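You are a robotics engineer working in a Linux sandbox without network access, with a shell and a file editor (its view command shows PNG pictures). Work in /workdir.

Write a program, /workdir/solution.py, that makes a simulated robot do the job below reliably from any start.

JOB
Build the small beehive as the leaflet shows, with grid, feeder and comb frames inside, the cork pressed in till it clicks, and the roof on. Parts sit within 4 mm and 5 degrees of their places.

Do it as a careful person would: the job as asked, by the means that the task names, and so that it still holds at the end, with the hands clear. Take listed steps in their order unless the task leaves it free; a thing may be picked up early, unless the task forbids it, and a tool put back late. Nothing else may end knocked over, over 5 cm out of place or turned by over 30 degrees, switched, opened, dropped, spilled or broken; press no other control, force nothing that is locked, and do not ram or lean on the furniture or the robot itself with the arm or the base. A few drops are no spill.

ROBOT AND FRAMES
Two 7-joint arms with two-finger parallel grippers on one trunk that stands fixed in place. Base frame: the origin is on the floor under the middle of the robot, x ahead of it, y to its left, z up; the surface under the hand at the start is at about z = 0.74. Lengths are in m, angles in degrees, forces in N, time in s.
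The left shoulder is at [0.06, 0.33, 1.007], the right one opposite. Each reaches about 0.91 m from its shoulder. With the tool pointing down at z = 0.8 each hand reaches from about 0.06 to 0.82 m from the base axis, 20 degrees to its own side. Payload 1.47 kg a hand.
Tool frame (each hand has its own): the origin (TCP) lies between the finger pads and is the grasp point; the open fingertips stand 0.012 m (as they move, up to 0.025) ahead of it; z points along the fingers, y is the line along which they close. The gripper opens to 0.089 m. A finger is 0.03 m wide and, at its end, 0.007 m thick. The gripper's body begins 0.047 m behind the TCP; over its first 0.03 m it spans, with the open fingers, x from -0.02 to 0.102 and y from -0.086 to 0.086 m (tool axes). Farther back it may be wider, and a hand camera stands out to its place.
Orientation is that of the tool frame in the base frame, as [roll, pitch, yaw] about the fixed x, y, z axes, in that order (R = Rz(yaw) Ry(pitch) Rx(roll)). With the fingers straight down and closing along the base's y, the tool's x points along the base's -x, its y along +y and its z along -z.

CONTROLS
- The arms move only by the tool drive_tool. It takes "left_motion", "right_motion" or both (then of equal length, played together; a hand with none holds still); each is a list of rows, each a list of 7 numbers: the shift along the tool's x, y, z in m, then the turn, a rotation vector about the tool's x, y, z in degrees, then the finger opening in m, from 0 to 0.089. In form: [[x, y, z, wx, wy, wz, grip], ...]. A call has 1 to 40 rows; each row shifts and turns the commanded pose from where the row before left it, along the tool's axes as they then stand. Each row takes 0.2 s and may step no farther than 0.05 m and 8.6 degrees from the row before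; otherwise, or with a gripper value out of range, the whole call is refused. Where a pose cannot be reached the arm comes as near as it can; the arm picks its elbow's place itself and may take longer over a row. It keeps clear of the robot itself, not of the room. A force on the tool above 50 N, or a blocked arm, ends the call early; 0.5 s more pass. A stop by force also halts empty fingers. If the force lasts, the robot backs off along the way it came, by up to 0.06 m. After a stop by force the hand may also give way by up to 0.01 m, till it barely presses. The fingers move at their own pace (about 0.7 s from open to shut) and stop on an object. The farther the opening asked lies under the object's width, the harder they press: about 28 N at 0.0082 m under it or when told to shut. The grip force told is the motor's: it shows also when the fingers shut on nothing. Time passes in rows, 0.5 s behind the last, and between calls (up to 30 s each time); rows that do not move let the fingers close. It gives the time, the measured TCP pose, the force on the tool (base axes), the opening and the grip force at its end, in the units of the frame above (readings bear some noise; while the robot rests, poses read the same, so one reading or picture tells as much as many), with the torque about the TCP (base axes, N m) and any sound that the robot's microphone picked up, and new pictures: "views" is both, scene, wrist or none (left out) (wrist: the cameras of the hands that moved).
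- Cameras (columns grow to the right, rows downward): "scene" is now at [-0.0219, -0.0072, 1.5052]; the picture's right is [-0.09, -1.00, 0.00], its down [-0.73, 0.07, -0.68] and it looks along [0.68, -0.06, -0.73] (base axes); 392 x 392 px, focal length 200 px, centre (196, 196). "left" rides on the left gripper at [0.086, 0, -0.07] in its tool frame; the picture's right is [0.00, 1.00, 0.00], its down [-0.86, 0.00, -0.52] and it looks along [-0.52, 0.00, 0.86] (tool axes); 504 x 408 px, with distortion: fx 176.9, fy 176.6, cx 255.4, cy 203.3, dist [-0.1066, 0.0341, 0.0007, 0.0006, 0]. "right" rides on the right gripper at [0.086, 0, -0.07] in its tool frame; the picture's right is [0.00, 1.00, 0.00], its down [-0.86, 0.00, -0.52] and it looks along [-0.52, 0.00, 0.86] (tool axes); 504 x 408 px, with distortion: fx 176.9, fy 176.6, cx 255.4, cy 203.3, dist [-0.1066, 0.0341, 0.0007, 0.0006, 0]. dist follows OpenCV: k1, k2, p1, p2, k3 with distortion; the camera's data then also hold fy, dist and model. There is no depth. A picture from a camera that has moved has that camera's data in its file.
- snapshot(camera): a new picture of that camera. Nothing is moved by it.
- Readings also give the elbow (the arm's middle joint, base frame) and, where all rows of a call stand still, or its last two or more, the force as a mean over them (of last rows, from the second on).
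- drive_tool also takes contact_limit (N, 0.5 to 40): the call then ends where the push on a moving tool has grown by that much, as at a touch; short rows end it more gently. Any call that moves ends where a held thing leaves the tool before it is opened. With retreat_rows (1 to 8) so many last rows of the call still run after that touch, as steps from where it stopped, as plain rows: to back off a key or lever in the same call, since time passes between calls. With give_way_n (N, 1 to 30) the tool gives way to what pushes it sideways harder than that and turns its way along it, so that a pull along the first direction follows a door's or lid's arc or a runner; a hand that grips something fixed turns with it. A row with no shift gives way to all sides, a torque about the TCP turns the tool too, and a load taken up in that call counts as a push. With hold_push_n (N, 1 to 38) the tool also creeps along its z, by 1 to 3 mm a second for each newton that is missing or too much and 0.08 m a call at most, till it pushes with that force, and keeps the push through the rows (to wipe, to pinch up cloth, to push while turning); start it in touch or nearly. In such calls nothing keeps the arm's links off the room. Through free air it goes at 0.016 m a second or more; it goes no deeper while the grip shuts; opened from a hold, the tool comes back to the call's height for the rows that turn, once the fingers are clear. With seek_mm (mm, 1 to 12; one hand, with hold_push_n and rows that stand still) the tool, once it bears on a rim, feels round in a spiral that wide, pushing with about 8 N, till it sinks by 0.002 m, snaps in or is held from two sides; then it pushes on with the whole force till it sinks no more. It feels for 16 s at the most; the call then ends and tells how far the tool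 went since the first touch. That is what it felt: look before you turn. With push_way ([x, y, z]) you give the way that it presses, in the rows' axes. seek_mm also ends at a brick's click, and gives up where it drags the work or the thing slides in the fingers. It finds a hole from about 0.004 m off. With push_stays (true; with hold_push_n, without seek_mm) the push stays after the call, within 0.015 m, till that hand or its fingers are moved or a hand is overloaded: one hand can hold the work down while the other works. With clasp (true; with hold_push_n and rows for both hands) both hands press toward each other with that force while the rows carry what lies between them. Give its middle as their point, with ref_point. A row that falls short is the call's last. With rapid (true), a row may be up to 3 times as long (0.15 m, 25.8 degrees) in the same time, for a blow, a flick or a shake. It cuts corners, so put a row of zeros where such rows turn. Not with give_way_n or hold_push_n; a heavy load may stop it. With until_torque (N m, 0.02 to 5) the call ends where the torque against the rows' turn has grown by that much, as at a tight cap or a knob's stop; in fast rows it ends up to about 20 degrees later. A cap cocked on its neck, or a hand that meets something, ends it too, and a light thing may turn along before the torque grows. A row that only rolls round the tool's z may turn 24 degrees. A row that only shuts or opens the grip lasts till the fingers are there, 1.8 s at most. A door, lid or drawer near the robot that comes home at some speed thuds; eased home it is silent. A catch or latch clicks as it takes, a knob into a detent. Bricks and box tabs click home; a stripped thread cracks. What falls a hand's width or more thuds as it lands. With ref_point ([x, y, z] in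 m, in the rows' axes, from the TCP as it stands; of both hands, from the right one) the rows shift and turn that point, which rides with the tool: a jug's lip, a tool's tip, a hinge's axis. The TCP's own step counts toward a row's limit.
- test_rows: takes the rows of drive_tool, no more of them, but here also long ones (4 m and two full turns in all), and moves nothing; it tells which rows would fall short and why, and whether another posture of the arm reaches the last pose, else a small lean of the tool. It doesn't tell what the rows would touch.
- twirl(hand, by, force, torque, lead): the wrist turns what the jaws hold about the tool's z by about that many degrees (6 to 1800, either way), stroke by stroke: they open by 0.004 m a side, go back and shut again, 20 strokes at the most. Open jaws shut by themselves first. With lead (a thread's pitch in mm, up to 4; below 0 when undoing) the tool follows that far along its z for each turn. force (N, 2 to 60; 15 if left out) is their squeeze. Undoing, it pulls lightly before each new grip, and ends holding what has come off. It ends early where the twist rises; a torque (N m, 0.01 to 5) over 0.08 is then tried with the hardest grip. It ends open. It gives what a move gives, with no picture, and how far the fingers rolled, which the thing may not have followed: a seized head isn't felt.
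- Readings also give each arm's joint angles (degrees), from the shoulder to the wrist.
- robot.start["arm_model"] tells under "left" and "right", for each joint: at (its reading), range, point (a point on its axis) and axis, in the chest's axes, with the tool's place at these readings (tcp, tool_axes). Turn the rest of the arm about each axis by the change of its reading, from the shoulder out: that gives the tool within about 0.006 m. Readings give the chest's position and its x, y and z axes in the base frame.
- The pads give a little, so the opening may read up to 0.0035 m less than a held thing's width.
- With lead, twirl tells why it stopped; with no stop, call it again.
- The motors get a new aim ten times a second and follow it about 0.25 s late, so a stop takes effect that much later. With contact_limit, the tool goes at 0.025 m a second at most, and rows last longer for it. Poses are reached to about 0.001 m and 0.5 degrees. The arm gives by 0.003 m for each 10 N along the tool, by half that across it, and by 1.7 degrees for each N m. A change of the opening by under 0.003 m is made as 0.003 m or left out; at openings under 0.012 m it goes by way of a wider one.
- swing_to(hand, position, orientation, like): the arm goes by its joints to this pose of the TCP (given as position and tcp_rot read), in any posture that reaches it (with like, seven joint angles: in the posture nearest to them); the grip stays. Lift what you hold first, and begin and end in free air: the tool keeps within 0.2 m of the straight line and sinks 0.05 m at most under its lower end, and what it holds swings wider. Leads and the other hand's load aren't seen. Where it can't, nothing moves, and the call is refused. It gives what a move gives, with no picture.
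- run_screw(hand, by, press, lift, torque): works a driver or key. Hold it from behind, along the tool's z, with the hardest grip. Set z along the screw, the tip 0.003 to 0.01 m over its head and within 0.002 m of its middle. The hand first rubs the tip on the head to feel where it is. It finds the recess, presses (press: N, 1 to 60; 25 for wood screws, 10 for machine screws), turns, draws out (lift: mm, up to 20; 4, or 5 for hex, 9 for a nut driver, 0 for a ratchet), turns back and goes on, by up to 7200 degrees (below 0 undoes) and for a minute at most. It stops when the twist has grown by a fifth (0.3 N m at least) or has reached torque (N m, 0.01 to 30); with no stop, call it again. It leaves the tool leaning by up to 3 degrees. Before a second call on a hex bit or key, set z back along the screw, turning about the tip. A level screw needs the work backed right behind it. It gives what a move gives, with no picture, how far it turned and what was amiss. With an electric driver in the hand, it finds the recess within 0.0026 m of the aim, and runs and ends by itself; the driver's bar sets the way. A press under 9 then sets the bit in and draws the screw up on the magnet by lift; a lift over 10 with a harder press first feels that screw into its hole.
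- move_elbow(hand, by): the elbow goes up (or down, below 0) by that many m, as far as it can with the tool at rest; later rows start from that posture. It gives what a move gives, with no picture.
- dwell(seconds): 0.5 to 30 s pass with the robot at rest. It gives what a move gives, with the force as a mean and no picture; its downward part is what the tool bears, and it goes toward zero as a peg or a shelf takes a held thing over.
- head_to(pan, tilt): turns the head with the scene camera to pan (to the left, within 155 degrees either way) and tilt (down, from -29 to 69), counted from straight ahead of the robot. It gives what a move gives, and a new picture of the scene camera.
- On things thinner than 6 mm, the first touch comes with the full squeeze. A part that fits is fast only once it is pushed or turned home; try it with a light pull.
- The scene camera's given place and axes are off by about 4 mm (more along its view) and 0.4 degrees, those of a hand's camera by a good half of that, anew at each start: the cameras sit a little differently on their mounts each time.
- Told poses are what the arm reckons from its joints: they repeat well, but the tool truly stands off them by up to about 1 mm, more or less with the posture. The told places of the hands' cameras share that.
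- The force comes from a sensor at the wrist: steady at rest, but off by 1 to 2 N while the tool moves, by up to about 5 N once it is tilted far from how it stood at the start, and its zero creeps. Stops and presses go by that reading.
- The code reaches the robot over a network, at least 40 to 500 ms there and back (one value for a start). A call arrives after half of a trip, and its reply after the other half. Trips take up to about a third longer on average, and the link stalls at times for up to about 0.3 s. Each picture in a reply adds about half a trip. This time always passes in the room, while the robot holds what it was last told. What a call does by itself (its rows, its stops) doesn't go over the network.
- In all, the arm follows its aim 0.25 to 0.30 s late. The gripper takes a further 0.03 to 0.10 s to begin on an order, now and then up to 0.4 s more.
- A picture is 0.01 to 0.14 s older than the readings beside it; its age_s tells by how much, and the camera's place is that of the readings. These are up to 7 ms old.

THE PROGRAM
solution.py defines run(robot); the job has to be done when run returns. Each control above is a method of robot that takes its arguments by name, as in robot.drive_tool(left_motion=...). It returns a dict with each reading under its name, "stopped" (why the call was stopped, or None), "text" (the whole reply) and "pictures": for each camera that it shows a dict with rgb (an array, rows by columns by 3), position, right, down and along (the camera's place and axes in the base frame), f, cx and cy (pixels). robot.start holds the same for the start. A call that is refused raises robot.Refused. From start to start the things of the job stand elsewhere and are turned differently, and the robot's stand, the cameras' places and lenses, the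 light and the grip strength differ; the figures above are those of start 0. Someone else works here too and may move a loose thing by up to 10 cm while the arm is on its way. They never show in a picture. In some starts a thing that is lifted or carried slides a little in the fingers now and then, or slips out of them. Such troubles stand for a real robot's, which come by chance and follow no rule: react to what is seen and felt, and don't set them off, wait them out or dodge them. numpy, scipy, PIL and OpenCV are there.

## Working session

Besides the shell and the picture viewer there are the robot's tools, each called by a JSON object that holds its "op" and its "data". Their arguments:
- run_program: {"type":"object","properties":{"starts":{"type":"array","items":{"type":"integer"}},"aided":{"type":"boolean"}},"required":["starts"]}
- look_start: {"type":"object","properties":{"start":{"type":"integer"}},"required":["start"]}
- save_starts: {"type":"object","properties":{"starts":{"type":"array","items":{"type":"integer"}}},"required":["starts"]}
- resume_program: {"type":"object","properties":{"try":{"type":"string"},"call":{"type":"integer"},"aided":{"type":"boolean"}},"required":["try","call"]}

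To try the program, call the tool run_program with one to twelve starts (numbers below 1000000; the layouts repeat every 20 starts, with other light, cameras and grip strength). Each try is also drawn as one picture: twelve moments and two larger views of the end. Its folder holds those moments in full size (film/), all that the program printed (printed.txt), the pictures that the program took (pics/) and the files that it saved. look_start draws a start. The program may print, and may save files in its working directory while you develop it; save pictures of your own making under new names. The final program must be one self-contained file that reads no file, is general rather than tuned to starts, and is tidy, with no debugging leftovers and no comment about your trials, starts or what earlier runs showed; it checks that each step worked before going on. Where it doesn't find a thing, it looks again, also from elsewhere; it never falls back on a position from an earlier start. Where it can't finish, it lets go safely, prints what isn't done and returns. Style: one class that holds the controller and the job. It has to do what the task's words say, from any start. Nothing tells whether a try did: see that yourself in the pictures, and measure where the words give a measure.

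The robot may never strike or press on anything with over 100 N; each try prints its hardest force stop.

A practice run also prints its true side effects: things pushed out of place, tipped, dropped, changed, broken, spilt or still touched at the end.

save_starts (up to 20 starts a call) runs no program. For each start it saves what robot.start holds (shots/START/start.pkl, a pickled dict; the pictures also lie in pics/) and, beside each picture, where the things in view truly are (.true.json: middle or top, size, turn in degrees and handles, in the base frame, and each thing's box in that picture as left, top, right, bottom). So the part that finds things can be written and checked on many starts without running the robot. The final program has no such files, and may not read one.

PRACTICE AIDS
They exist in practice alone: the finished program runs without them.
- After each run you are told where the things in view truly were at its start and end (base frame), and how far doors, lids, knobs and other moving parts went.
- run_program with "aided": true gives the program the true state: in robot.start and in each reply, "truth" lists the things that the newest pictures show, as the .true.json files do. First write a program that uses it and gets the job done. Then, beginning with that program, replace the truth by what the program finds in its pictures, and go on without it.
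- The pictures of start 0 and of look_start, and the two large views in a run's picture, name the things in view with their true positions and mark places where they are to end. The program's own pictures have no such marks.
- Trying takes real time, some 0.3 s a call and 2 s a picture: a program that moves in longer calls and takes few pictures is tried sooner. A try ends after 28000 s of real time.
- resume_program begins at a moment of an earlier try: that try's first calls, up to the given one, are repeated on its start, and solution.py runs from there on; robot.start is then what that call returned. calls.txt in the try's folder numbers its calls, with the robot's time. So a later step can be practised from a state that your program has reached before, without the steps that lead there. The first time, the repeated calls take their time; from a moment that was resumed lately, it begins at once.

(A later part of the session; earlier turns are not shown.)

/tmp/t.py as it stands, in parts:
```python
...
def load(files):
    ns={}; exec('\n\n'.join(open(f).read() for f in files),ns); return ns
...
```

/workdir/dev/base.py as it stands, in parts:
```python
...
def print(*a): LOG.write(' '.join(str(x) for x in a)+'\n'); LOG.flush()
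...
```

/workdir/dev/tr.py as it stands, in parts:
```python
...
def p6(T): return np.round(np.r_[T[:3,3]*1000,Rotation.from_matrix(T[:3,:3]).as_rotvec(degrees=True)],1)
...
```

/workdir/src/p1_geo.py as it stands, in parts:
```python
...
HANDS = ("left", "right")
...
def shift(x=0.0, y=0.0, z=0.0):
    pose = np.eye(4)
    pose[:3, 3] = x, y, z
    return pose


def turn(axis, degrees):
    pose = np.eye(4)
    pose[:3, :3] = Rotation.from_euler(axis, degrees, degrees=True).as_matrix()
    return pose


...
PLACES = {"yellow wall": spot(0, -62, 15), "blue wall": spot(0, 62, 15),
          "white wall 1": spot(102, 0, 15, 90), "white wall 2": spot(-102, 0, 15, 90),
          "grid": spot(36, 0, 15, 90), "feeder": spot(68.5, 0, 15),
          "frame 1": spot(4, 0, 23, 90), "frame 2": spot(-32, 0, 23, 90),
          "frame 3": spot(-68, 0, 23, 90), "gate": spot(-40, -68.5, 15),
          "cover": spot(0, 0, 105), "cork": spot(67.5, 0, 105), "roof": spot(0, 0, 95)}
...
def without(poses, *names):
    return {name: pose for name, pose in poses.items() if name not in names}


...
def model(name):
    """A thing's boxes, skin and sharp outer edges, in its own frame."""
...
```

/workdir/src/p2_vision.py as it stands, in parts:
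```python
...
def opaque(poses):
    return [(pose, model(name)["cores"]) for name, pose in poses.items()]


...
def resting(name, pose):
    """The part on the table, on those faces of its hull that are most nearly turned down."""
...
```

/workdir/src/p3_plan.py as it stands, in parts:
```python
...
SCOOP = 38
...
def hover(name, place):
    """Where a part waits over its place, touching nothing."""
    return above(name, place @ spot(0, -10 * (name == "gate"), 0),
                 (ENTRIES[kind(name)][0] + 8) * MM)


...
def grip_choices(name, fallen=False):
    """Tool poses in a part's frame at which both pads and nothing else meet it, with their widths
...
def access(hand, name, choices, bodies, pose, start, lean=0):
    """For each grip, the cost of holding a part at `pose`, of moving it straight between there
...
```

```bash
cd /workdir; cat dev/v16.py; cat src/p4_job.py | sed -n 1,330p
```

```text
"""gate plans by how it lies"""
from tr import *
from multiprocessing import Pool
P=pickle.load(open('/workdir/runs/037_start108/state411.pkl','rb'))['poses']
def one(c):
    base=shift(.55,.42,.8)@turn('z',c[1])@turn('xy',c[0])@shift(*-model('gate')['middle'])
    pose=next(resting('gate',base))
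    p=plan_move('gate',{**P,'gate':pose},PLACES['gate'])
    return f"{c} z{middle('gate',pose)[2]:.3f} {p.cost:.1f} "+'>'.join(f'{g.hand[0]}{g.width*1000:.0f}' for g in p.grips)
if __name__=='__main__':
    print(p6(P['hive']@shift(*model('hive')['middle'])))
    with Pool(2) as Q:
        print(' | '.join(Q.map(one,[(a,y) for a in((-90,0),(70,0),(20,90),(180,0)) for y in(0,90,180,270)])))
# ------------------------------------------------------------------------------------------ job

# Places (x, y, yaw) from which the left hand looks over the table; the right one mirrors them.
LOOKOUTS = (((0.42, 0.40, -45), (0.60, 0.36, -135), (0.58, 0.05, 135), (0.42, 0.02, 20),
             (0.42, 0.02, -70)),
            ((0.34, 0.10, 60), (0.52, 0.22, 90), (0.66, 0.22, 180), (0.52, 0.52, -90),
             (0.52, 0.52, 0)))
# The parts, already built in, that guide a part to its place.
GUIDES = {"grid": ["yellow wall", "blue wall"], "frame": ["yellow wall", "blue wall"],
          "gate": ["yellow wall"], "cork": ["cover"]}
# Shifts (mm, along and across the part) for one try after another at going in.
FEELERS = ((0, 0), (0, 0), (0, 0.9), (0, -0.9), (1.2, 0), (-1.2, 0), (1, 1.5), (-1, -1.5),
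           (-1, 1.5), (1, -1.5))
# Roll (degrees), push and sinking (mm) of a hand that straddles a flat plate.
STRADDLE_WAY = ((8, 3, 0), (4, 4, 0), (0, 5, 0), (-3, 6, 0), (-6, 8, 2), (-8, 10, 4), (-4, 10, 6),
                (0, 10, 6), (0, 10, 0))


class Setback(Exception):
    """A step has not worked; the part is looked for anew and the step is done again."""


class Blocked(Setback):
    """An arm has not got to where it was sent."""


class HiveBuilder:
    def __init__(self, robot):
        self.robot = robot
        self.reading = robot.start
        self.opening = dict.fromkeys(HANDS, WIDE_OPEN)
        self.mounts = {camera: np.eye(4) for camera in (*HANDS, "scene")}
        self.gains = {}
        self.table = None
        self.poses = {}
        self.held = {}
        self.built = []
        self.drawn = set()
        self.shunned = []
        self.hand_overs = 0
        self.sounds = ""

    # ---- moving

    def tool(self, hand):
        return (shift(*self.reading[f"{hand}_position"])
                @ turn("xyz", self.reading[f"{hand}_tcp_rot"]))

    def width(self, hand):
        return self.reading[f"{hand}_grip_width"]

    def call(self, control, **arguments):
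        try:
            reply = getattr(self.robot, control)(**arguments)
        except self.robot.Refused as refusal:
            raise Blocked(f"{control} was refused: {refusal}") from refusal
        self.reading = {**self.reading, **reply}
        self.sounds += str(reply.get("heard", ""))
        for hand, (name, in_hand, width) in list(self.held.items()):
            if self.width(hand) < width / 2 or (
                    "left the tool" in (reply["stopped"] or "") and len(self.held) == 1):
                del self.held[hand]
                raise Setback(f"the {name} has left the fingers")
            self.locate(name, self.tool(hand) @ in_hand)

    def rows(self, hand, poses):
        steps = [inverse(first) @ second for first, second in zip([self.tool(hand), *poses], poses)]
        return [np.r_[step[:3, 3], Rotation.from_matrix(step[:3, :3]).as_rotvec(degrees=True),
                      self.opening[hand]].round(6).tolist() for step in steps]

    def drive(self, hand, poses, step=0.045, **options):
        """Takes the tool through the poses; tells whether it got to the last one."""
        way = [pose for start, end in zip([self.tool(hand), *poses], poses)
               for pose in between(start, end, step)]
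        for first in range(0, len(way), 40):
            leg = way[first:first + 40]
            self.call("drive_tool", **{f"{hand}_motion": self.rows(hand, leg)}, **options)
            if self.reading["stopped"] or distance(self.tool(hand), leg[-1]) > 0.006:
                return False
        return True

    def move(self, hand, *poses, step=0.02, **options):
        if not self.drive(hand, poses, step, **options):
            raise Blocked(f"the {hand} hand was held up")

    def set_fingers(self, hand, opening):
        self.opening[hand] = float(np.clip(opening, 0, WIDE_OPEN))
        self.drive(hand, [self.tool(hand)])

    def rise(self, hand, height=CRUISE):
        """Up to a height, where an empty hand opens to clear its camera's view."""
        if self.tool(hand)[2, 3] < height - 0.02:
            self.move(hand, *climb(hand, self.tool(hand), height=height)[1:], step=0.045)
        if hand not in self.held and self.opening[hand] < WIDE_OPEN:
            self.set_fingers(hand, WIDE_OPEN)

    def swing(self, hand, goal):
        for pose in stages(hand, self.tool(hand), self.reading[f"{hand}_joint angles"], goal, 150):
            angles = Rotation.from_matrix(pose[:3, :3]).as_euler("xyz", degrees=True)
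            self.call("swing_to", hand=hand, position=pose[:3, 3].tolist(),
                      orientation=angles.tolist(),
                      like=np.clip(posture(hand, pose)["joints"], -174, 174).tolist())
            if distance(self.tool(hand), pose) > 0.01:
                raise Blocked(f"the {hand} arm was held up")

    def travel(self, hand, goal):
        """Up, across at cruising height (if need be by way of the side), and down."""
        way = climb(hand, goal)[::-1]
        self.rise(hand)
        try:
            self.swing(hand, way[0])
        except Blocked:
            self.withdraw(hand)
            self.swing(hand, parking(hand, posture(hand, way[0])["joints"][6], hand in self.held))
            self.swing(hand, way[0])
        if distance(way[0], goal) > MM:
            self.move(hand, *way[1:], step=0.045)

    def ferry(self, hand, *stops):
        """Carries the held part to the last of the stops, low if the way is free."""
        way = low_route(hand, *self.held[hand][:2], [self.tool(hand), *stops], self.poses)
        if way is None or not self.drive(hand, way):
            self.travel(hand, stops[-1])
            return
        drift = posture(hand, way[-1])["joints"] - self.reading[f"{hand}_joint angles"]
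        if np.abs(drift).max() > 12:
            self.swing(hand, way[-1])
        self.drive(hand, stops[-1:], 0.02, contact_limit=6)

    def withdraw(self, hand):
        goal = parking(hand, self.reading[f"{hand}_joint angles"][6], hand in self.held)
        self.rise(hand)
        if distance(self.tool(hand), goal) > 0.02:
            self.swing(hand, goal)

    def park(self, hand):
        """Takes a hand out to its side; if the other arm is in its way, that one goes first."""
        try:
            self.withdraw(hand)
        except Blocked:
            with contextlib.suppress(Blocked):
                self.withdraw(OTHER[hand])
            self.drive(hand, [self.tool(hand) @ shift(z=-0.03)], 0.01)
            self.withdraw(hand)

    def clear_hands(self):
        for hand in HANDS:
            if hand not in self.held and not self.opening[hand]:
                self.set_fingers(hand, self.width(hand) + 0.008)
        for hand in sorted(HANDS, key=lambda side: (side in self.held, -self.tool(side)[2, 3])):
            self.park(hand)

    # ---- looking

    def view(self, camera):
        """The newest picture of a camera, corrected for its colour cast and its mount."""
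        hands = [(self.tool(hand), hand_boxes(self.width(hand))[:-2 if hand == camera else None])
                 for hand in HANDS]
        view = make_view(camera, self.reading["pictures"][camera], hands, self.gains.get(camera, 1))
        return {**view, "pose": view["pose"] @ self.mounts[camera]}

    def look(self, *cameras):
        views = []
        for camera in cameras:
            self.call("snapshot", camera=camera)
            views.append(self.view(camera))
        return views

    def look_round(self, lookouts):
        self.clear_hands()
        self.call("head_to", pan=0, tilt=52)
        views = self.look("scene")
        for hand in HANDS:
            for x, y, yaw in () if hand in self.held else lookouts:
                with contextlib.suppress(Blocked):
                    self.swing(hand, pointing_down(x, y * SIDE[hand], 1.0, yaw * SIDE[hand]))
                    views += self.look(hand)
            self.park(hand)
        return views

    def watch(self, hand, name, seat):
        """Brings a free hand's camera to bear on the part in the other hand, leaving that hand
        its way to the seat.  Gives the camera that watches."""
        other = OTHER[hand]
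        way = climb(other, seat @ inverse(self.held[other][1]))
        goals = viewpoints(hand, name, self.poses, seat, self.tool(other), self.width(other))
        for goal in goals[:20:5]:
            with contextlib.suppress(Blocked):
                self.travel(hand, goal)
                self.call("test_rows", **{f"{other}_motion": self.rows(other, way)})
                if "other arm" not in self.reading["text"]:
                    return hand
        self.park(hand)
        return "scene"

    def riders(self, name):
        """The parts that stand in the hive or in the rack."""
        if name == "rack" and name in self.poses:
            return [part for part, slot in SLOTS.items() if part in self.poses
                    and distance(self.poses[part], self.poses[name] @ spot(*slot, 15)) < 0.012]
        return self.built if name == "hive" else []

    def locate(self, name, pose):
        """Notes a thing's new pose; what stands in it has moved along."""
        self.poses.update({rider: pose @ inverse(self.poses[name]) @ self.poses[rider]
                           for rider in self.riders(name)})
        self.poses[name] = pose

    def freedom(self, name):
        """The things that move as one with this one, and how far off they may be."""
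        pose = self.poses[name]
        for hand, (part, _, width) in self.held.items():
            if part == name:
                twist, rock = 2 * (name in ("cover", "gate")), 3 * (width > 0.04)
                return [name], pads(self.tool(hand), width), spread(
                    (1.5, 0, 5), (rock + twist / 4, 0.8 if name == "cork" else 4, rock / 2 + twist))
        if pose[2, 2] > 0.99999:
            return [name, *self.riders(name)], pose, spread((4, 4, 0), (0, 0, 2.5))
        return [name], shift(*middle(name, pose)), spread((4, 4, 0.7), (1.5, 1.5, 5))

    def measure(self, levels, views, **loose):
        """Refines the poses of things, and tells whether the views bear each out to its level."""
        groups = [loose.get(name) or self.freedom(name) for name in levels]
        slack = [([number], None, spread(1.5, 0.2) if number else spread(0.6, 0.15))
                 for number in range(len(views))]
        play = [([name], self.poses[name], spread((0.7, 0.3, 0), (0.1, 0, 0.1)))
                for name in ("yellow wall", "blue wall", "cover") if name in groups[0][0][1:]]
        poses = self.poses
        for name, group in zip(levels, groups):
            views, poses = refit(views, poses, name, [group, *slack * (group is groups[0])])
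        views, poses, _ = fit_edges(views, poses, groups + slack + play, (3, 2, 1.5))
        if any(agreement(views, name, poses, LIKELY) < level for name, level in levels.items()):
            return False
        self.poses = poses
        for hand, (name, _, width) in self.held.items():
            self.held[hand] = name, inverse(self.tool(hand)) @ poses[name], width
        return True

    def find(self, name, views, missing=()):
        """Confirms a thing where it was, or seeks it: upright, and failing that in any position."""
        former, riders = self.poses.get(name), self.riders(name)
        if (former is not None and self.measure({name: CERTAIN}, views)
                and agreement(views, name, self.poses) > CERTAIN):
            return True
        known = without(self.poses, *riders, *missing)
        score, pose = 0.0, former
        if former is not None:
            score = agreement(views, name, self.poses) * support(name, known)
        for upright in (False,) if name == "gate" or name in SLOTS else (True, False):
            if score < CERTAIN and (upright or name in PLACES):
                found = search(views, name, known, upright)
                if found[0] > score + (0.12 if score > SURE and not upright else 0):
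                    score, pose = found
        if score > SURE:
            self.locate(name, right_way_up(name, pose, former))
        return score > SURE

    def calibrate(self, views):
        """Finds how the cameras truly sit, from how things stand in many views."""
        loose = [([number for number, view in enumerate(views) if view["camera"] == camera], None,
                  spread(3, 0.4)) for camera in self.mounts]
        loose += [([number], None, spread(0.3, 0.03)) for number in range(len(views))]
        loose += [self.freedom(name) for name in self.poses if name not in ("leaflet", "gate")]
        views[:], self.poses, moves = fit_edges(views, self.poses, loose, (8, 6, 4, 3, 2, 2))
        self.mounts = {camera: mount @ move
                       for (camera, mount), move in zip(self.mounts.items(), moves)}

    def survey(self):
        """Finds all things from scratch, calibrating the cameras on the way."""
        self.gains = {camera: white_balance(self.view(camera)) for camera in self.mounts}
        for lookouts in LOOKOUTS:
            views, self.poses = self.look_round(lookouts), {}
            if self.find("hive", views):
                self.calibrate(views)
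            if self.find("panels", views):
                rack = self.poses["rack"] = self.poses.pop("panels")
                self.poses.update({name: rack @ spot(x, y, 15) for name, (x, y) in SLOTS.items()})
            for name in ("leaflet", "roof", "cover", "feeder", "cork", "gate"):
                self.find(name, views)
            self.calibrate(views)
            self.table = table_places(views, [evidence(view, {}) for view in views], 0.02)
            if {"hive", "rack", "leaflet"} <= set(self.poses):
                break
        if not {"hive", "rack"} <= set(self.poses):
            raise Setback("the hive floor or the rack is not to be seen")

    def look_again(self, wanted):
        """Brings all poses up to date, till the hive and the wanted part have been seen.  A part
        that is not seen keeps its pose, unless the wanted one now lies there."""
        held = [name for name, _, _ in self.held.values()]
        names = [name for name in ("hive", "rack", "leaflet", *PLACES)
                 if name not in (*self.built, *held)]
        for lookouts in LOOKOUTS:
            views, missing = self.look_round(lookouts), []
            for name in sorted(names, key=wanted.__eq__):
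                if not self.find(name, views, missing):
                    missing.append(name)
            if "hive" not in missing and wanted not in missing:
                for name in set(missing) & set(PLACES) & set(self.poses):
                    if overlap(name, wanted, self.poses) > 5 * MM:
                        del self.poses[name]
                return
        raise Setback(f"the hive or the {wanted} is not to be seen")

    def inspect_cork(self):
        """Tells which way the cork points; from afar it looks the same whichever way it lies."""
        (hand, tools), views = close_ups("cork", self.poses), []
        for tool in tools:
            with contextlib.suppress(Blocked):
                self.travel(hand, tool)
                views += self.look(hand)
        self.rise(hand)
        self.poses["cork"] = cork_pose(views, self.poses)

    # ---- handling

    def take(self, name, grip):
        """Closes a hand on a part, which lies free or is held by the other hand."""
        hand, planned, views = grip.hand, self.poses[name], []

        def aim(back):
            return self.poses[name] @ grip.pose @ leaned(grip.lean) @ shift(z=-back)

        def check():
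            views[:] = views * (has_fallen(planned) and not self.held) + self.look(*self.held, hand)
            if not self.measure({name: SURE}, views):
                raise Setback(f"the {name} is not where it was")
            moved = distance(planned @ grip.pose, self.poses[name] @ grip.pose)
            if not self.held and (moved > 0.012 or angle_between(planned, self.poses[name]) > 12):
                raise Setback(f"the {name} has moved")
```

```bash
cd /workdir; cat src/p4_job.py | sed -n 330,630p
```

```text
                raise Setback(f"the {name} has moved")

        self.travel(hand, aim(0.11) if self.held else perch(hand, aim(0.05), self.poses))
        check()
        self.set_fingers(hand, grip.width + allowance(grip.lean))
        self.move(hand, within_reach(hand, aim(0.05)), step=0.01)
        check()
        if grip.width > STRADDLE:
            self.straddle(hand, aim(0), np.sign(grip.pose[2, 1]))
        else:
            way = [within_reach(hand, aim(RUN_IN)), aim(0)]
            if self.drive(hand, way, 0.02, contact_limit=6) and grip.width > 0.07:
                self.drive(hand, [shift(z=-0.008) @ aim(0)], MM, contact_limit=3)
                self.drive(hand, [shift(z=0.002) @ self.tool(hand)])
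            if (inverse(self.tool(hand)) @ aim(0))[2, 3] > 3 * MM:
                raise Blocked(f"the fingers have met something on their way to the {name}")
        self.set_fingers(hand, grip.width - 0.012 if grip.width > 0.04 else 0)
        self.opening[hand] = 0.0
        if abs(grip.lean) == SCOOP:
            self.move(hand, shift(z=0.6 * model(name)["size"].max()) @ self.tool(hand), step=0.006)
        if not -0.004 < self.width(hand) - grip.width < 0.002:
            raise Setback(f"the fingers have missed the {name}")
        self.held[hand] = name, inverse(grip.pose), self.width(hand)

    def straddle(self, hand, goal, side):
        """Gets the fingers round a flat plate that is as wide as they open: one goes down beside
        it and pushes it along, and the other is pressed down over the far edge."""
        self.move(hand, shift(z=0.02) @ rolled(goal, side, 8, -5))
        self.drive(hand, [rolled(goal, side, 8, -5)], 0.003, contact_limit=8)
        self.drive(hand, [shift(z=-sink * MM) @ rolled(goal, side, angle, push)
                          for angle, push, sink in STRADDLE_WAY], 0.0015)

    def let_go(self, hand, back):
        """Opens the fingers a little, or rolls them off a wide plate, and draws them back."""
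        _, in_hand, width = self.held.pop(hand)
        self.set_fingers(hand, self.width(hand) + 0.008)
        if width > STRADDLE:
            self.drive(hand, [rolled(self.tool(hand), -np.sign(in_hand[1, 2]), 12, push)
                              for push in (0, -4)], 0.002)
        self.move(hand, shift(*back) @ self.tool(hand), step=0.008)

    def draw_nearer(self, name):
        """Slides the hive floor or the rack a little toward the robot by one of its posts."""
        grip = post_grip(name, self.poses)
        if grip is None:
            raise Setback(f"the {name} is out of reach")
        self.park(OTHER[grip.hand])
        self.take(name, grip)
        self.drawn.add(name)
        with contextlib.suppress(Blocked):
            self.drive(grip.hand, [DRAW @ self.tool(grip.hand)], 0.003)
        self.let_go(grip.hand, 0.05 * UP)

    def rake(self, name):
        """Drags a fallen part into the open, with the shut fingers pressed on it."""
        plan = plan_rake(name, self.poses, self.table, self.shunned)
        if plan is None:
            raise Setback(f"there is no way to fetch the {name}")
        hand, tool, drag = plan
        self.shunned.append(tool)
        self.park(OTHER[hand])
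        self.travel(hand, perch(hand, shift(z=0.04) @ tool, self.poses))
        self.set_fingers(hand, 0)
        self.move(hand, tool, contact_limit=6)
        self.drive(hand, [shift(z=-0.02) @ tool], 0.002, contact_limit=5)
        self.drive(hand, [drag @ self.tool(hand)], 0.004, hold_push_n=8,
                   push_way=(-tool[2, :3]).tolist())
        self.drive(hand, [shift(z=0.06) @ self.tool(hand)], 0.01)
        self.poses[name] = drag @ self.poses[name]

    def pick_up(self, name, grip):
        self.park(OTHER[grip.hand])
        self.shunned.append(self.poses[name] @ grip.pose)
        self.take(name, grip)
        self.move(grip.hand, shift(z=0.015) @ self.tool(grip.hand), contact_limit=15)
        self.shunned.pop()
        self.hand_overs = 0
        self.rise(grip.hand, carrying_height(name, self.tool(grip.hand), inverse(grip.pose)))

    def hand_over(self, name, giver, taker):
        """Passes a part on, away from the hive and the table's edge."""
        poses, costs = meetings(giver, taker, MEETING_PLACES)
        costs -= 30 * elbow_room(MEETING_PLACES, self.table,
                                 without(self.poses, "rack", *PLACES))[:, None]
        self.ferry(giver.hand, poses.reshape(-1, 4, 4)[costs.argmin()] @ giver.pose)
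        self.take(name, taker)
        self.let_go(giver.hand, -0.11 * self.tool(giver.hand)[:3, 2])
        self.park(giver.hand)

    def seat(self, name, place):
        """Where a part has to go, given how the parts that guide it truly stand."""
        hive = self.poses["hive"]
        points = [apply(inverse(hive) @ self.poses[guide], np.array([place[0, 3], 0, 0.04]))
                  - apply(PLACES[guide], np.array([place[0, 3], 0, 0.04]))
                  for guide in GUIDES.get(kind(name), [])] or [np.zeros(3)]
        skew = np.degrees((points[0][0] - points[-1][0]) / 0.124)
        return hive @ shift(*np.mean(points, axis=0)[:2]) @ place @ turn("z", skew)

    def sight(self, name, cameras, level, felt_home=False):
        """Measures the hive and the held part.  A touch at the very height of the part's seat
        outweighs a doubtful view of it in the dark of the hive."""
        views = self.look(*cameras)
        if not any(self.measure({"hive": SURE, **levels}, views)
                   for levels in ([{name: CERTAIN}, {}] if felt_home else [{name: level}])):
            raise Setback(f"the {name} or the hive is not where it should be")

    def lower(self, hand, name, seat, push):
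        """Lets a part down till it bears with `push` newtons, slowly at each opening."""
        height = (self.poses[name][2, 3] - seat[2, 3]) / MM
        way = []
        while height > -12:
            nearest = min(abs(height - mark) for mark in [0, *ENTRIES[kind(name)]])
            height -= np.clip(nearest - 2, 1, 5)
            way.append(above(name, seat, height * MM) @ inverse(self.held[hand][1]))
        self.drive(hand, way, contact_limit=push)

    def carry(self, hand, pose):
        """Brings the held part to a pose nearby, unless it touches something first."""
        self.drive(hand, [pose @ inverse(self.held[hand][1])], 0.005, contact_limit=5)

    def in_place(self, name, place, slack=1.0):
        off = inverse(self.seat(name, place)) @ self.poses[name]
        aside = length(middle(name, off)[:2] - model(name)["middle"][:2])
        if name == "cork":
            return self.clicked() or max(aside, off[2, 3]) < 3.6 * MM * slack
        return (aside < 3 * MM * slack and off[2, 3] < 2.5 * MM * slack
                and angle_between(np.eye(4), off) < 2.5 * slack)

    def clicked(self):
        return "snap" in self.sounds or "click" in self.sounds

    def press_cork(self, hand, seat):
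        """Presses on the cork with the shut fingers till it clicks."""
        tools = np.array([pointing_down(*apply(seat, 0.026 * UP), yaw) for yaw in range(0, 360, 15)]
                         ) @ shift(z=-fingertip(0))
        tools = np.vstack([tools @ shift(z=0.025) @ turn("y", lean) @ shift(z=-0.025)
                           for lean in (0, 10, -10)])
        tool = tools[np.argmin(strain(hand, tools) + tilt(tools) / 3
                               + [angle_between(self.tool(hand), tool) / 90 for tool in tools])]
        self.move(hand, shift(z=0.02) @ tool)
        self.set_fingers(hand, 0)
        self.move(hand, shift(z=0.003) @ tool)
        self.drive(hand, [shift(z=-0.028) @ tool], 0.85 * MM, contact_limit=40)
        self.drive(hand, [shift(z=0.04) @ tool], 0.01)
        self.set_fingers(hand, 0.04)
        if not self.clicked():
            raise Setback("the cork has not clicked")

    def put_in(self, name, hand, place):
        def ends():
            seat = self.seat(name, place)
            return np.array([seat, hover(name, seat)]) @ inverse(self.held[hand][1])

        stops = [within_reach(hand, shift(z=0.012) @ ends()[1])]
        if name == "gate":
            stops.insert(0, round_the_corner(self.poses, stops[0], ends()[1] @ self.held[hand][1]))
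        self.ferry(hand, *stops)
        cameras = [hand, self.watch(OTHER[hand], name, self.seat(name, place))]
        self.sight(name, cameras, SURE)
        self.sounds = ""
        height = entry = ENTRIES[kind(name)][0] * MM
        push = 6 if "wall" in name else 4
        for along, across in FEELERS:
            if strain(hand, ends(), margin=2 * MM).max() == np.inf:
                raise Setback(f"the {name} has shifted too far in the fingers")
            seat = self.seat(name, place) @ spot(along, across, 0)
            self.carry(hand, above(name, seat, height + 7 * MM))
            self.carry(hand, above(name, seat, height + 4 * MM))
            self.lower(hand, name, seat, push)
            felt_home = self.in_place(name, place) and (seat - self.poses[name])[2, 3] < 3 * MM
            self.sight(name, cameras, LIKELY, felt_home)
            if self.in_place(name, place, slack=2 if felt_home else 1):
                break
            foot = model(name)["corners"] * [1, 1, 0]
            height = min(apply(inverse(seat) @ self.poses[name], foot)[:, 2].max(), entry)
            if height < entry - 3 * MM:
                push = min(push + 3, 13)
            self.move(hand, shift(z=0.005) @ self.tool(hand))
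        else:
            raise Setback(f"the {name} does not go in")
        self.let_go(hand, 0.05 * UP)
        seat = self.poses[name] = self.seat(name, place)
        if name == "cork" and not self.clicked():
            self.press_cork(hand, seat)
        seen = self.measure({"hive": SURE, name: LIKELY}, self.look(*cameras),
                            **{name: ([name], seat, spread(1, (0.2, 0.7, 0.5)))})
        self.park(OTHER[hand])
        if not seen or not self.in_place(name, place, slack=1.5):
            raise Setback(f"the {name} has not stayed in its place")

    def set_down(self, hand):
        """Puts the held part down on the freest piece of table nearby."""
        name, tool = self.held[hand][0], self.tool(hand)
        others = without(self.poses, name)
        foot = np.append(middle(name, self.poses[name])[:2],
                         apply(self.poses[name], model(name)["corners"])[:, 2].min() - 0.02)
        tools = np.array([shift(*place - foot) @ tool for place in self.table])
        room = np.minimum(clearance(tools, hand_boxes(WIDE_OPEN), opaque(others)) + 0.08,
                          elbow_room(self.table, self.table, others))
        self.travel(hand, tools[np.argmin(strain(hand, tools) - 50 * np.minimum(room, 0.15)
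                                          + length(self.table - foot))])
        self.carry(hand, shift(z=-0.045) @ self.poses[name])
        self.let_go(hand, 0.05 * UP)

    # ---- the job

    def choose(self, step):
        """The loose part for this step (one that lies in the hive comes first), the grip to pick
        it up with if there is any, and which of hive floor and rack have to be drawn nearer."""
        names = [name for name in self.poses if kind(name) == kind(step) and name not in self.built]
        if not names:
            raise Setback(f"the {step} has not been seen")
        hive = self.poses["hive"], bounds(model("hive")["cores"])
        names = [name for name in names
                 if gap(self.poses[name], model(name)["cores"], *hive)[0] < 2 * MM] or names
        names.sort(key=lambda name: not has_fallen(self.poses[name]))
        least, best = np.inf, (names[0], None, ())
        for bases in ((), ("hive",), ("rack",), ("rack", "hive")):
            effort = len(bases) * (20 if has_fallen(self.poses[names[0]]) else 6)
            if least < effort or self.drawn.intersection(bases):
                continue
            moved = {name: DRAW @ pose for base in bases for name, pose in self.poses.items()
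                     if name == base or stands_on(name, base, self.poses)}
            for name in names:
                plan = plan_move(name, {**self.poses, **moved}, PLACES[step], shunned=self.shunned)
                if plan.cost + effort < least:
                    least, best = plan.cost + effort, (name, plan.grips[0], bases)
        return best

    def fetch(self, name, grip, bases):
        """Picks a part up, or does the next thing that is needed for that."""
        if bases:
            self.draw_nearer(bases[0])
            self.look_again(name)
        elif grip:
            self.pick_up(name, grip)
        else:
            self.rake(name)
            raise Setback(f"the {name} lay where it could not be gripped")

    def deliver(self, name, place):
        """Hands the held part over as often as it takes, and puts it in."""
        while True:
            (hand, (_, in_hand, width)), = self.held.items()
            plan = plan_move(name, self.poses, place, Grip(hand, inverse(in_hand), width, 0))
            if len(plan.grips) == 1:
                return self.put_in(name, hand, plan.place)
            if not plan.grips or self.hand_overs >= 3:
                self.set_down(hand)
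                raise Setback(f"the {name} has to be picked up anew")
            self.hand_overs += 1
            self.hand_over(name, *plan.grips)

    def is_home(self, name, place):
        return not self.held and (name != "cork" or self.clicked()) and any(
            self.in_place(name, place @ turn("z", twin), slack=1.3)
            for twin in TWINS.get(kind(name), [0]))

    def install(self, step):
        """Does one step of the leaflet, starting over after each setback."""
        name, place, troubles = step, PLACES[step], collections.Counter()
        while sum(troubles.values()) < 24 and max(troubles.values(), default=0) < 8:
            try:
                if troubles:
                    self.look_again(name)
                if name == "cork" and name in self.poses and not self.held and (
                        troubles or has_fallen(self.poses[name])):
                    self.inspect_cork()
                if not (troubles and self.is_home(name, place)):
                    while not self.held:
                        name, grip, bases = self.choose(step)
                        self.fetch(name, grip, bases)
                    self.deliver(name, place)
                self.built.append(name)
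                return
            except Setback as trouble:
                print(f"Setback: {trouble}.")
                troubles[str(trouble)] += 1
        raise Setback(f"the {step} could not be built in")

    def run(self):
        try:
            self.survey()
            for step in PLACES:
                self.install(step)
            print("The hive is built.")
        except Exception as trouble:  # Whatever went wrong, the hands still have to let go safely.
            print(f"Stopped: {trouble}. Not done: {', '.join(list(PLACES)[len(self.built):])}.")
        for hand in list(self.held):
            with contextlib.suppress(Setback):
                self.set_down(hand)
        with contextlib.suppress(Setback):
            self.clear_hands()


def run(robot):
    HiveBuilder(robot).run()
```

```bash
cd /workdir/dev; export OMP_NUM_THREADS=1 OPENBLAS_NUM_THREADS=1 PYTHONPATH=.:$PYTHONPATH; cat tr.py; grep -n '"gate"' ../src/p1_geo.py; sed -n '/"gate": /,+6p' ../src/p1_geo.py | head -30
cat > v17.py <<'E'
"""why has a knob-up gate no plan"""
from tr import *
P=pickle.load(open('/workdir/runs/037_start108/state411.pkl','rb'))['poses']
base=shift(.55,.42,.8)@turn('z',0)@turn('xy',(-90,0))@shift(*-model('gate')['middle'])
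pose=next(resting('gate',base)); poses={**P,'gate':pose}; name='gate'; place=PLACES['gate']
print(p6(pose))
bodies=opaque(without(poses,name))
firm=grip_choices('gate'); choices=grip_choices('gate',True)
print(len(firm[0]),len(choices[0]))
for hand in HANDS:
    pk=np.array([access(hand,name,choices,bodies,pose,shift(z=.015)@pose,l) for l in (0,3,-3,SCOOP,-SCOOP)]).min(0)
    pt=access(hand,name,firm,bodies,poses['hive']@place,poses['hive']@hover(name,place))
    print(hand,'picks',[(int(choices[1][i]*1000),np.round(choices[0][i][:3,2],2).tolist(),np.round(choices[0][i][:3,3]*1000).tolist(),round(pk[i],1)) for i in np.argsort(pk)[:60:4] if pk[i]<np.inf], (pk<np.inf).sum(), set(choices[1][pk<np.inf]))
    print(hand,'puts',[(int(firm[1][i]*1000),np.round(firm[0][i][:3,2],2).tolist(),np.round(firm[0][i][:3,0],2).tolist(),np.round(firm[0][i][:3,3]*1000).tolist(),round(pt[i],1)) for i in np.argsort(pt)[:12] if pt[i]<np.inf], (pt<np.inf).sum())
E
time python v17.py
```

```text
"""dev helpers: load the sources, truth poses"""
import sys,glob,json,pickle,time
sys.path.insert(0,'/workdir/dev')
import vis
for f in sorted(glob.glob('/workdir/src/p*.py')): exec(compile(open(f).read(),f,'exec'))
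NAMES={'hive floor':'hive','yellow hive wall':'yellow wall','blue hive wall':'blue wall','white hive wall':'white wall','red queen grid':'grid','comb frame':'frame','green entrance gate':'gate','bee feeder':'feeder','inner cover':'cover','hive roof':'roof','cork':'cork','panel board':'rack','leaflet':'leaflet'}
def truth_poses(things):
    out={};seen=set();cnt={}
    for t in things:
        k=(t['name'],tuple(t['centre']))
        if k in seen or t['name'] not in NAMES: continue
        seen.add(k); n=NAMES[t['name']]
        if n in('white wall','frame'): cnt[n]=cnt.get(n,0)+1; n+=f' {cnt[n]}'
        R=turn('z',t['yaw'])
        if n=='leaflet': R=R@shift(0,-0.018,0)@turn('x',-30)
        if n=='gate':
            if t['tilt'] in(90,83): continue
            R=R@turn('x',t['tilt'])
        out[n]=shift(*t['centre'])@R@shift(*-model(n)['middle'])
    return out
def shot(s):
    d=pickle.load(open(f'/workdir/shots/{s}/start.pkl','rb'))
    th=sum([json.load(open(f'/workdir/shots/{s}/pics/000_{c}.true.json'))['things'] for c in('scene','right','left')],[])
    tools={}
    for h in HANDS:
        T=shift(*d[h+'_position']); T[:3,:3]=Rotation.from_euler('xyz',d[h+'_tcp_rot'],degrees=True).as_matrix(); tools[h]=T
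    V=[make_view(c,p,[(tools[h],hand_boxes(0.089)[:-2] if h==c else hand_boxes(0.089)) for h in HANDS]) for c,p in d['pictures'].items()]
    return V,truth_poses(th)
def overlay(v,poses,f=2,names=None,crop=None):
    im=vis.up(np.clip(v['image'],0,255).astype(np.uint8),f); pts=[]
    for n in names or poses:
        e=model(n)['edges'][visible_edges(v,n,poses)]; u=project(v,apply(poses[n],e[:,0])); pts+=list(u)
        for a in u:
            x,y=np.round((a+0.5)*f-0.5).astype(int); im[y:y+1+(f>2),x:x+1+(f>2)]=(255,0,255)
    if crop:
        c=((np.min(pts,0)+np.max(pts,0))/2*f).astype(int) if pts else np.array([250*f,200*f]); w,h=crop; x=np.clip(c[0]-w//2,0,im.shape[1]-w); y=np.clip(c[1]-h//2,0,im.shape[0]-h); im=im[y:y+h,x:x+w]
    return im if v['camera']=='scene' else im[::-1,::-1]
def p6(T): return np.round(np.r_[T[:3,3]*1000,Rotation.from_matrix(T[:3,:3]).as_rotvec(degrees=True)],1)
np.set_printoptions(suppress=True,linewidth=170)
def pic_view(p):
    c=p['cam']; W=p.get('widths',{h:0.089 for h in HANDS})
    return make_view(c,p,[(p['tools'][h],hand_boxes(W[h])[:-2] if h==c else hand_boxes(W[h])) for h in HANDS])
def survey(run,n=9):
    P=vis.load(run)[:n]
    return [pic_view(p) for p in P],truth_poses(sum([p['truth'] or [] for p in P],[]))
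@functools.lru_cache(None)
def old_gains(s): return {v['camera']:white_balance(v) for v in shot(s)[0]}
def mload(run,i,fit=False):
    d=pickle.load(open(glob.glob(f'/workdir/runs/{run}/m{int(i):03d}.pkl')[0],'rb'))
    if fit and 'posed' in d:
        d['after']['poses']=d['fitted']
        for v,p in zip(d['views'],d['posed']): v['pose']=p
    G={} if 'gains' in d['before'] else old_gains(int(run.split('start')[1]))
    for v in d['views']: v['image']=np.float32(v['image']*G.get(v['camera'],1)); v['likeness']=likeness(v['image'])
    return d
class _R: start={}; Refused=Exception
def builder(d,which='before'):
    import copy
    b=HiveBuilder(_R); vars(b).update(copy.deepcopy(d[which])); b.reading=d['reading']; return b
140:    "gate": [box("green", -22, 22, -1.5, 1.5, 0, 66), box("green", -9, 9, -22, -1.5, 48, 66)],
159:          "frame 3": spot(-68, 0, 23, 90), "gate": spot(-40, -68.5, 15),
    "gate": [box("green", -22, 22, -1.5, 1.5, 0, 66), box("green", -9, 9, -22, -1.5, 48, 66)],
    "cover": [cylinder("walnut", 0, 11, 6, 24), box("ply", -106, 106, -48, 48, 0, 6),
              cylinder("table", 67.5, 10.4, 6, 6.1)]
    + [box("ply", -88, 88, s * 48, s * 66, 0, 6) for s in (1, -1)],
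    "cork": [cylinder("cork", 0, 13.6, 6, 24), cylinder("cork", 0, 9, 0, 6)],
    "roof": [box("walnut", -55, 55, -9, 9, 48, 69),
             box("roofing", -124.6, 124.6, -84.7, 84.7, 40, 48)]
          "frame 3": spot(-68, 0, 23, 90), "gate": spot(-40, -68.5, 15),
          "cover": spot(0, 0, 105), "cork": spot(67.5, 0, 105), "roof": spot(0, 0, 95)}


def kind(name):
    return name.rstrip(" 123")

[550.  387.  741.8 -90.   -0.   -0. ]
1814 1814
left picks [(18, [0.0, 1.0, 0.0], [-0.0, -32.0, 57.0], np.float64(0.0)), (18, [0.0, 0.99, 0.13], [-0.0, -37.0, 55.0], np.float64(0.1)), (18, [0.0, 1.0, -0.0], [-0.0, -42.0, 57.0], np.float64(0.2)), (18, [0.0, 0.99, -0.13], [-0.0, -32.0, 59.0], np.float64(0.2)), (18, [0.0, 0.99, -0.13], [-0.0, -42.0, 60.0], np.float64(0.2)), (18, [0.0, 0.97, -0.26], [-0.0, -36.0, 62.0], np.float64(0.3)), (18, [0.0, 0.97, -0.26], [-0.0, -41.0, 62.0], np.float64(0.4)), (18, [0.0, 0.97, -0.26], [-0.0, -31.0, 61.0], np.float64(0.6)), (18, [0.0, 0.92, -0.38], [-0.0, -36.0, 64.0], np.float64(0.6)), (18, [0.0, 0.92, -0.38], [-0.0, -40.0, 65.0], np.float64(0.7)), (18, [0.0, 0.87, 0.5], [-0.0, -35.0, 48.0], np.float64(1.1)), (18, [0.0, 0.87, 0.5], [-0.0, -39.0, 47.0], np.float64(1.2)), (18, [0.0, 0.79, 0.61], [-0.0, -38.0, 45.0], np.float64(1.7)), (18, [0.0, 0.79, -0.61], [-0.0, -33.0, 68.0], np.float64(1.8)), (18, [0.0, 0.79, 0.61], [-0.0, -38.0, 45.0], np.float64(2.5))] 69 {np.float64(0.018000000000000002)}
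left puts [] 0
right picks [] 0 set()
right puts [(18, [0.0, 0.0, -1.0], [-0.0, -1.0, -0.0], [-0.0, -22.0, 77.0], np.float64(1.0))] 1
real	0m2.318s
user	0m2.068s
sys	0m0.158s
```

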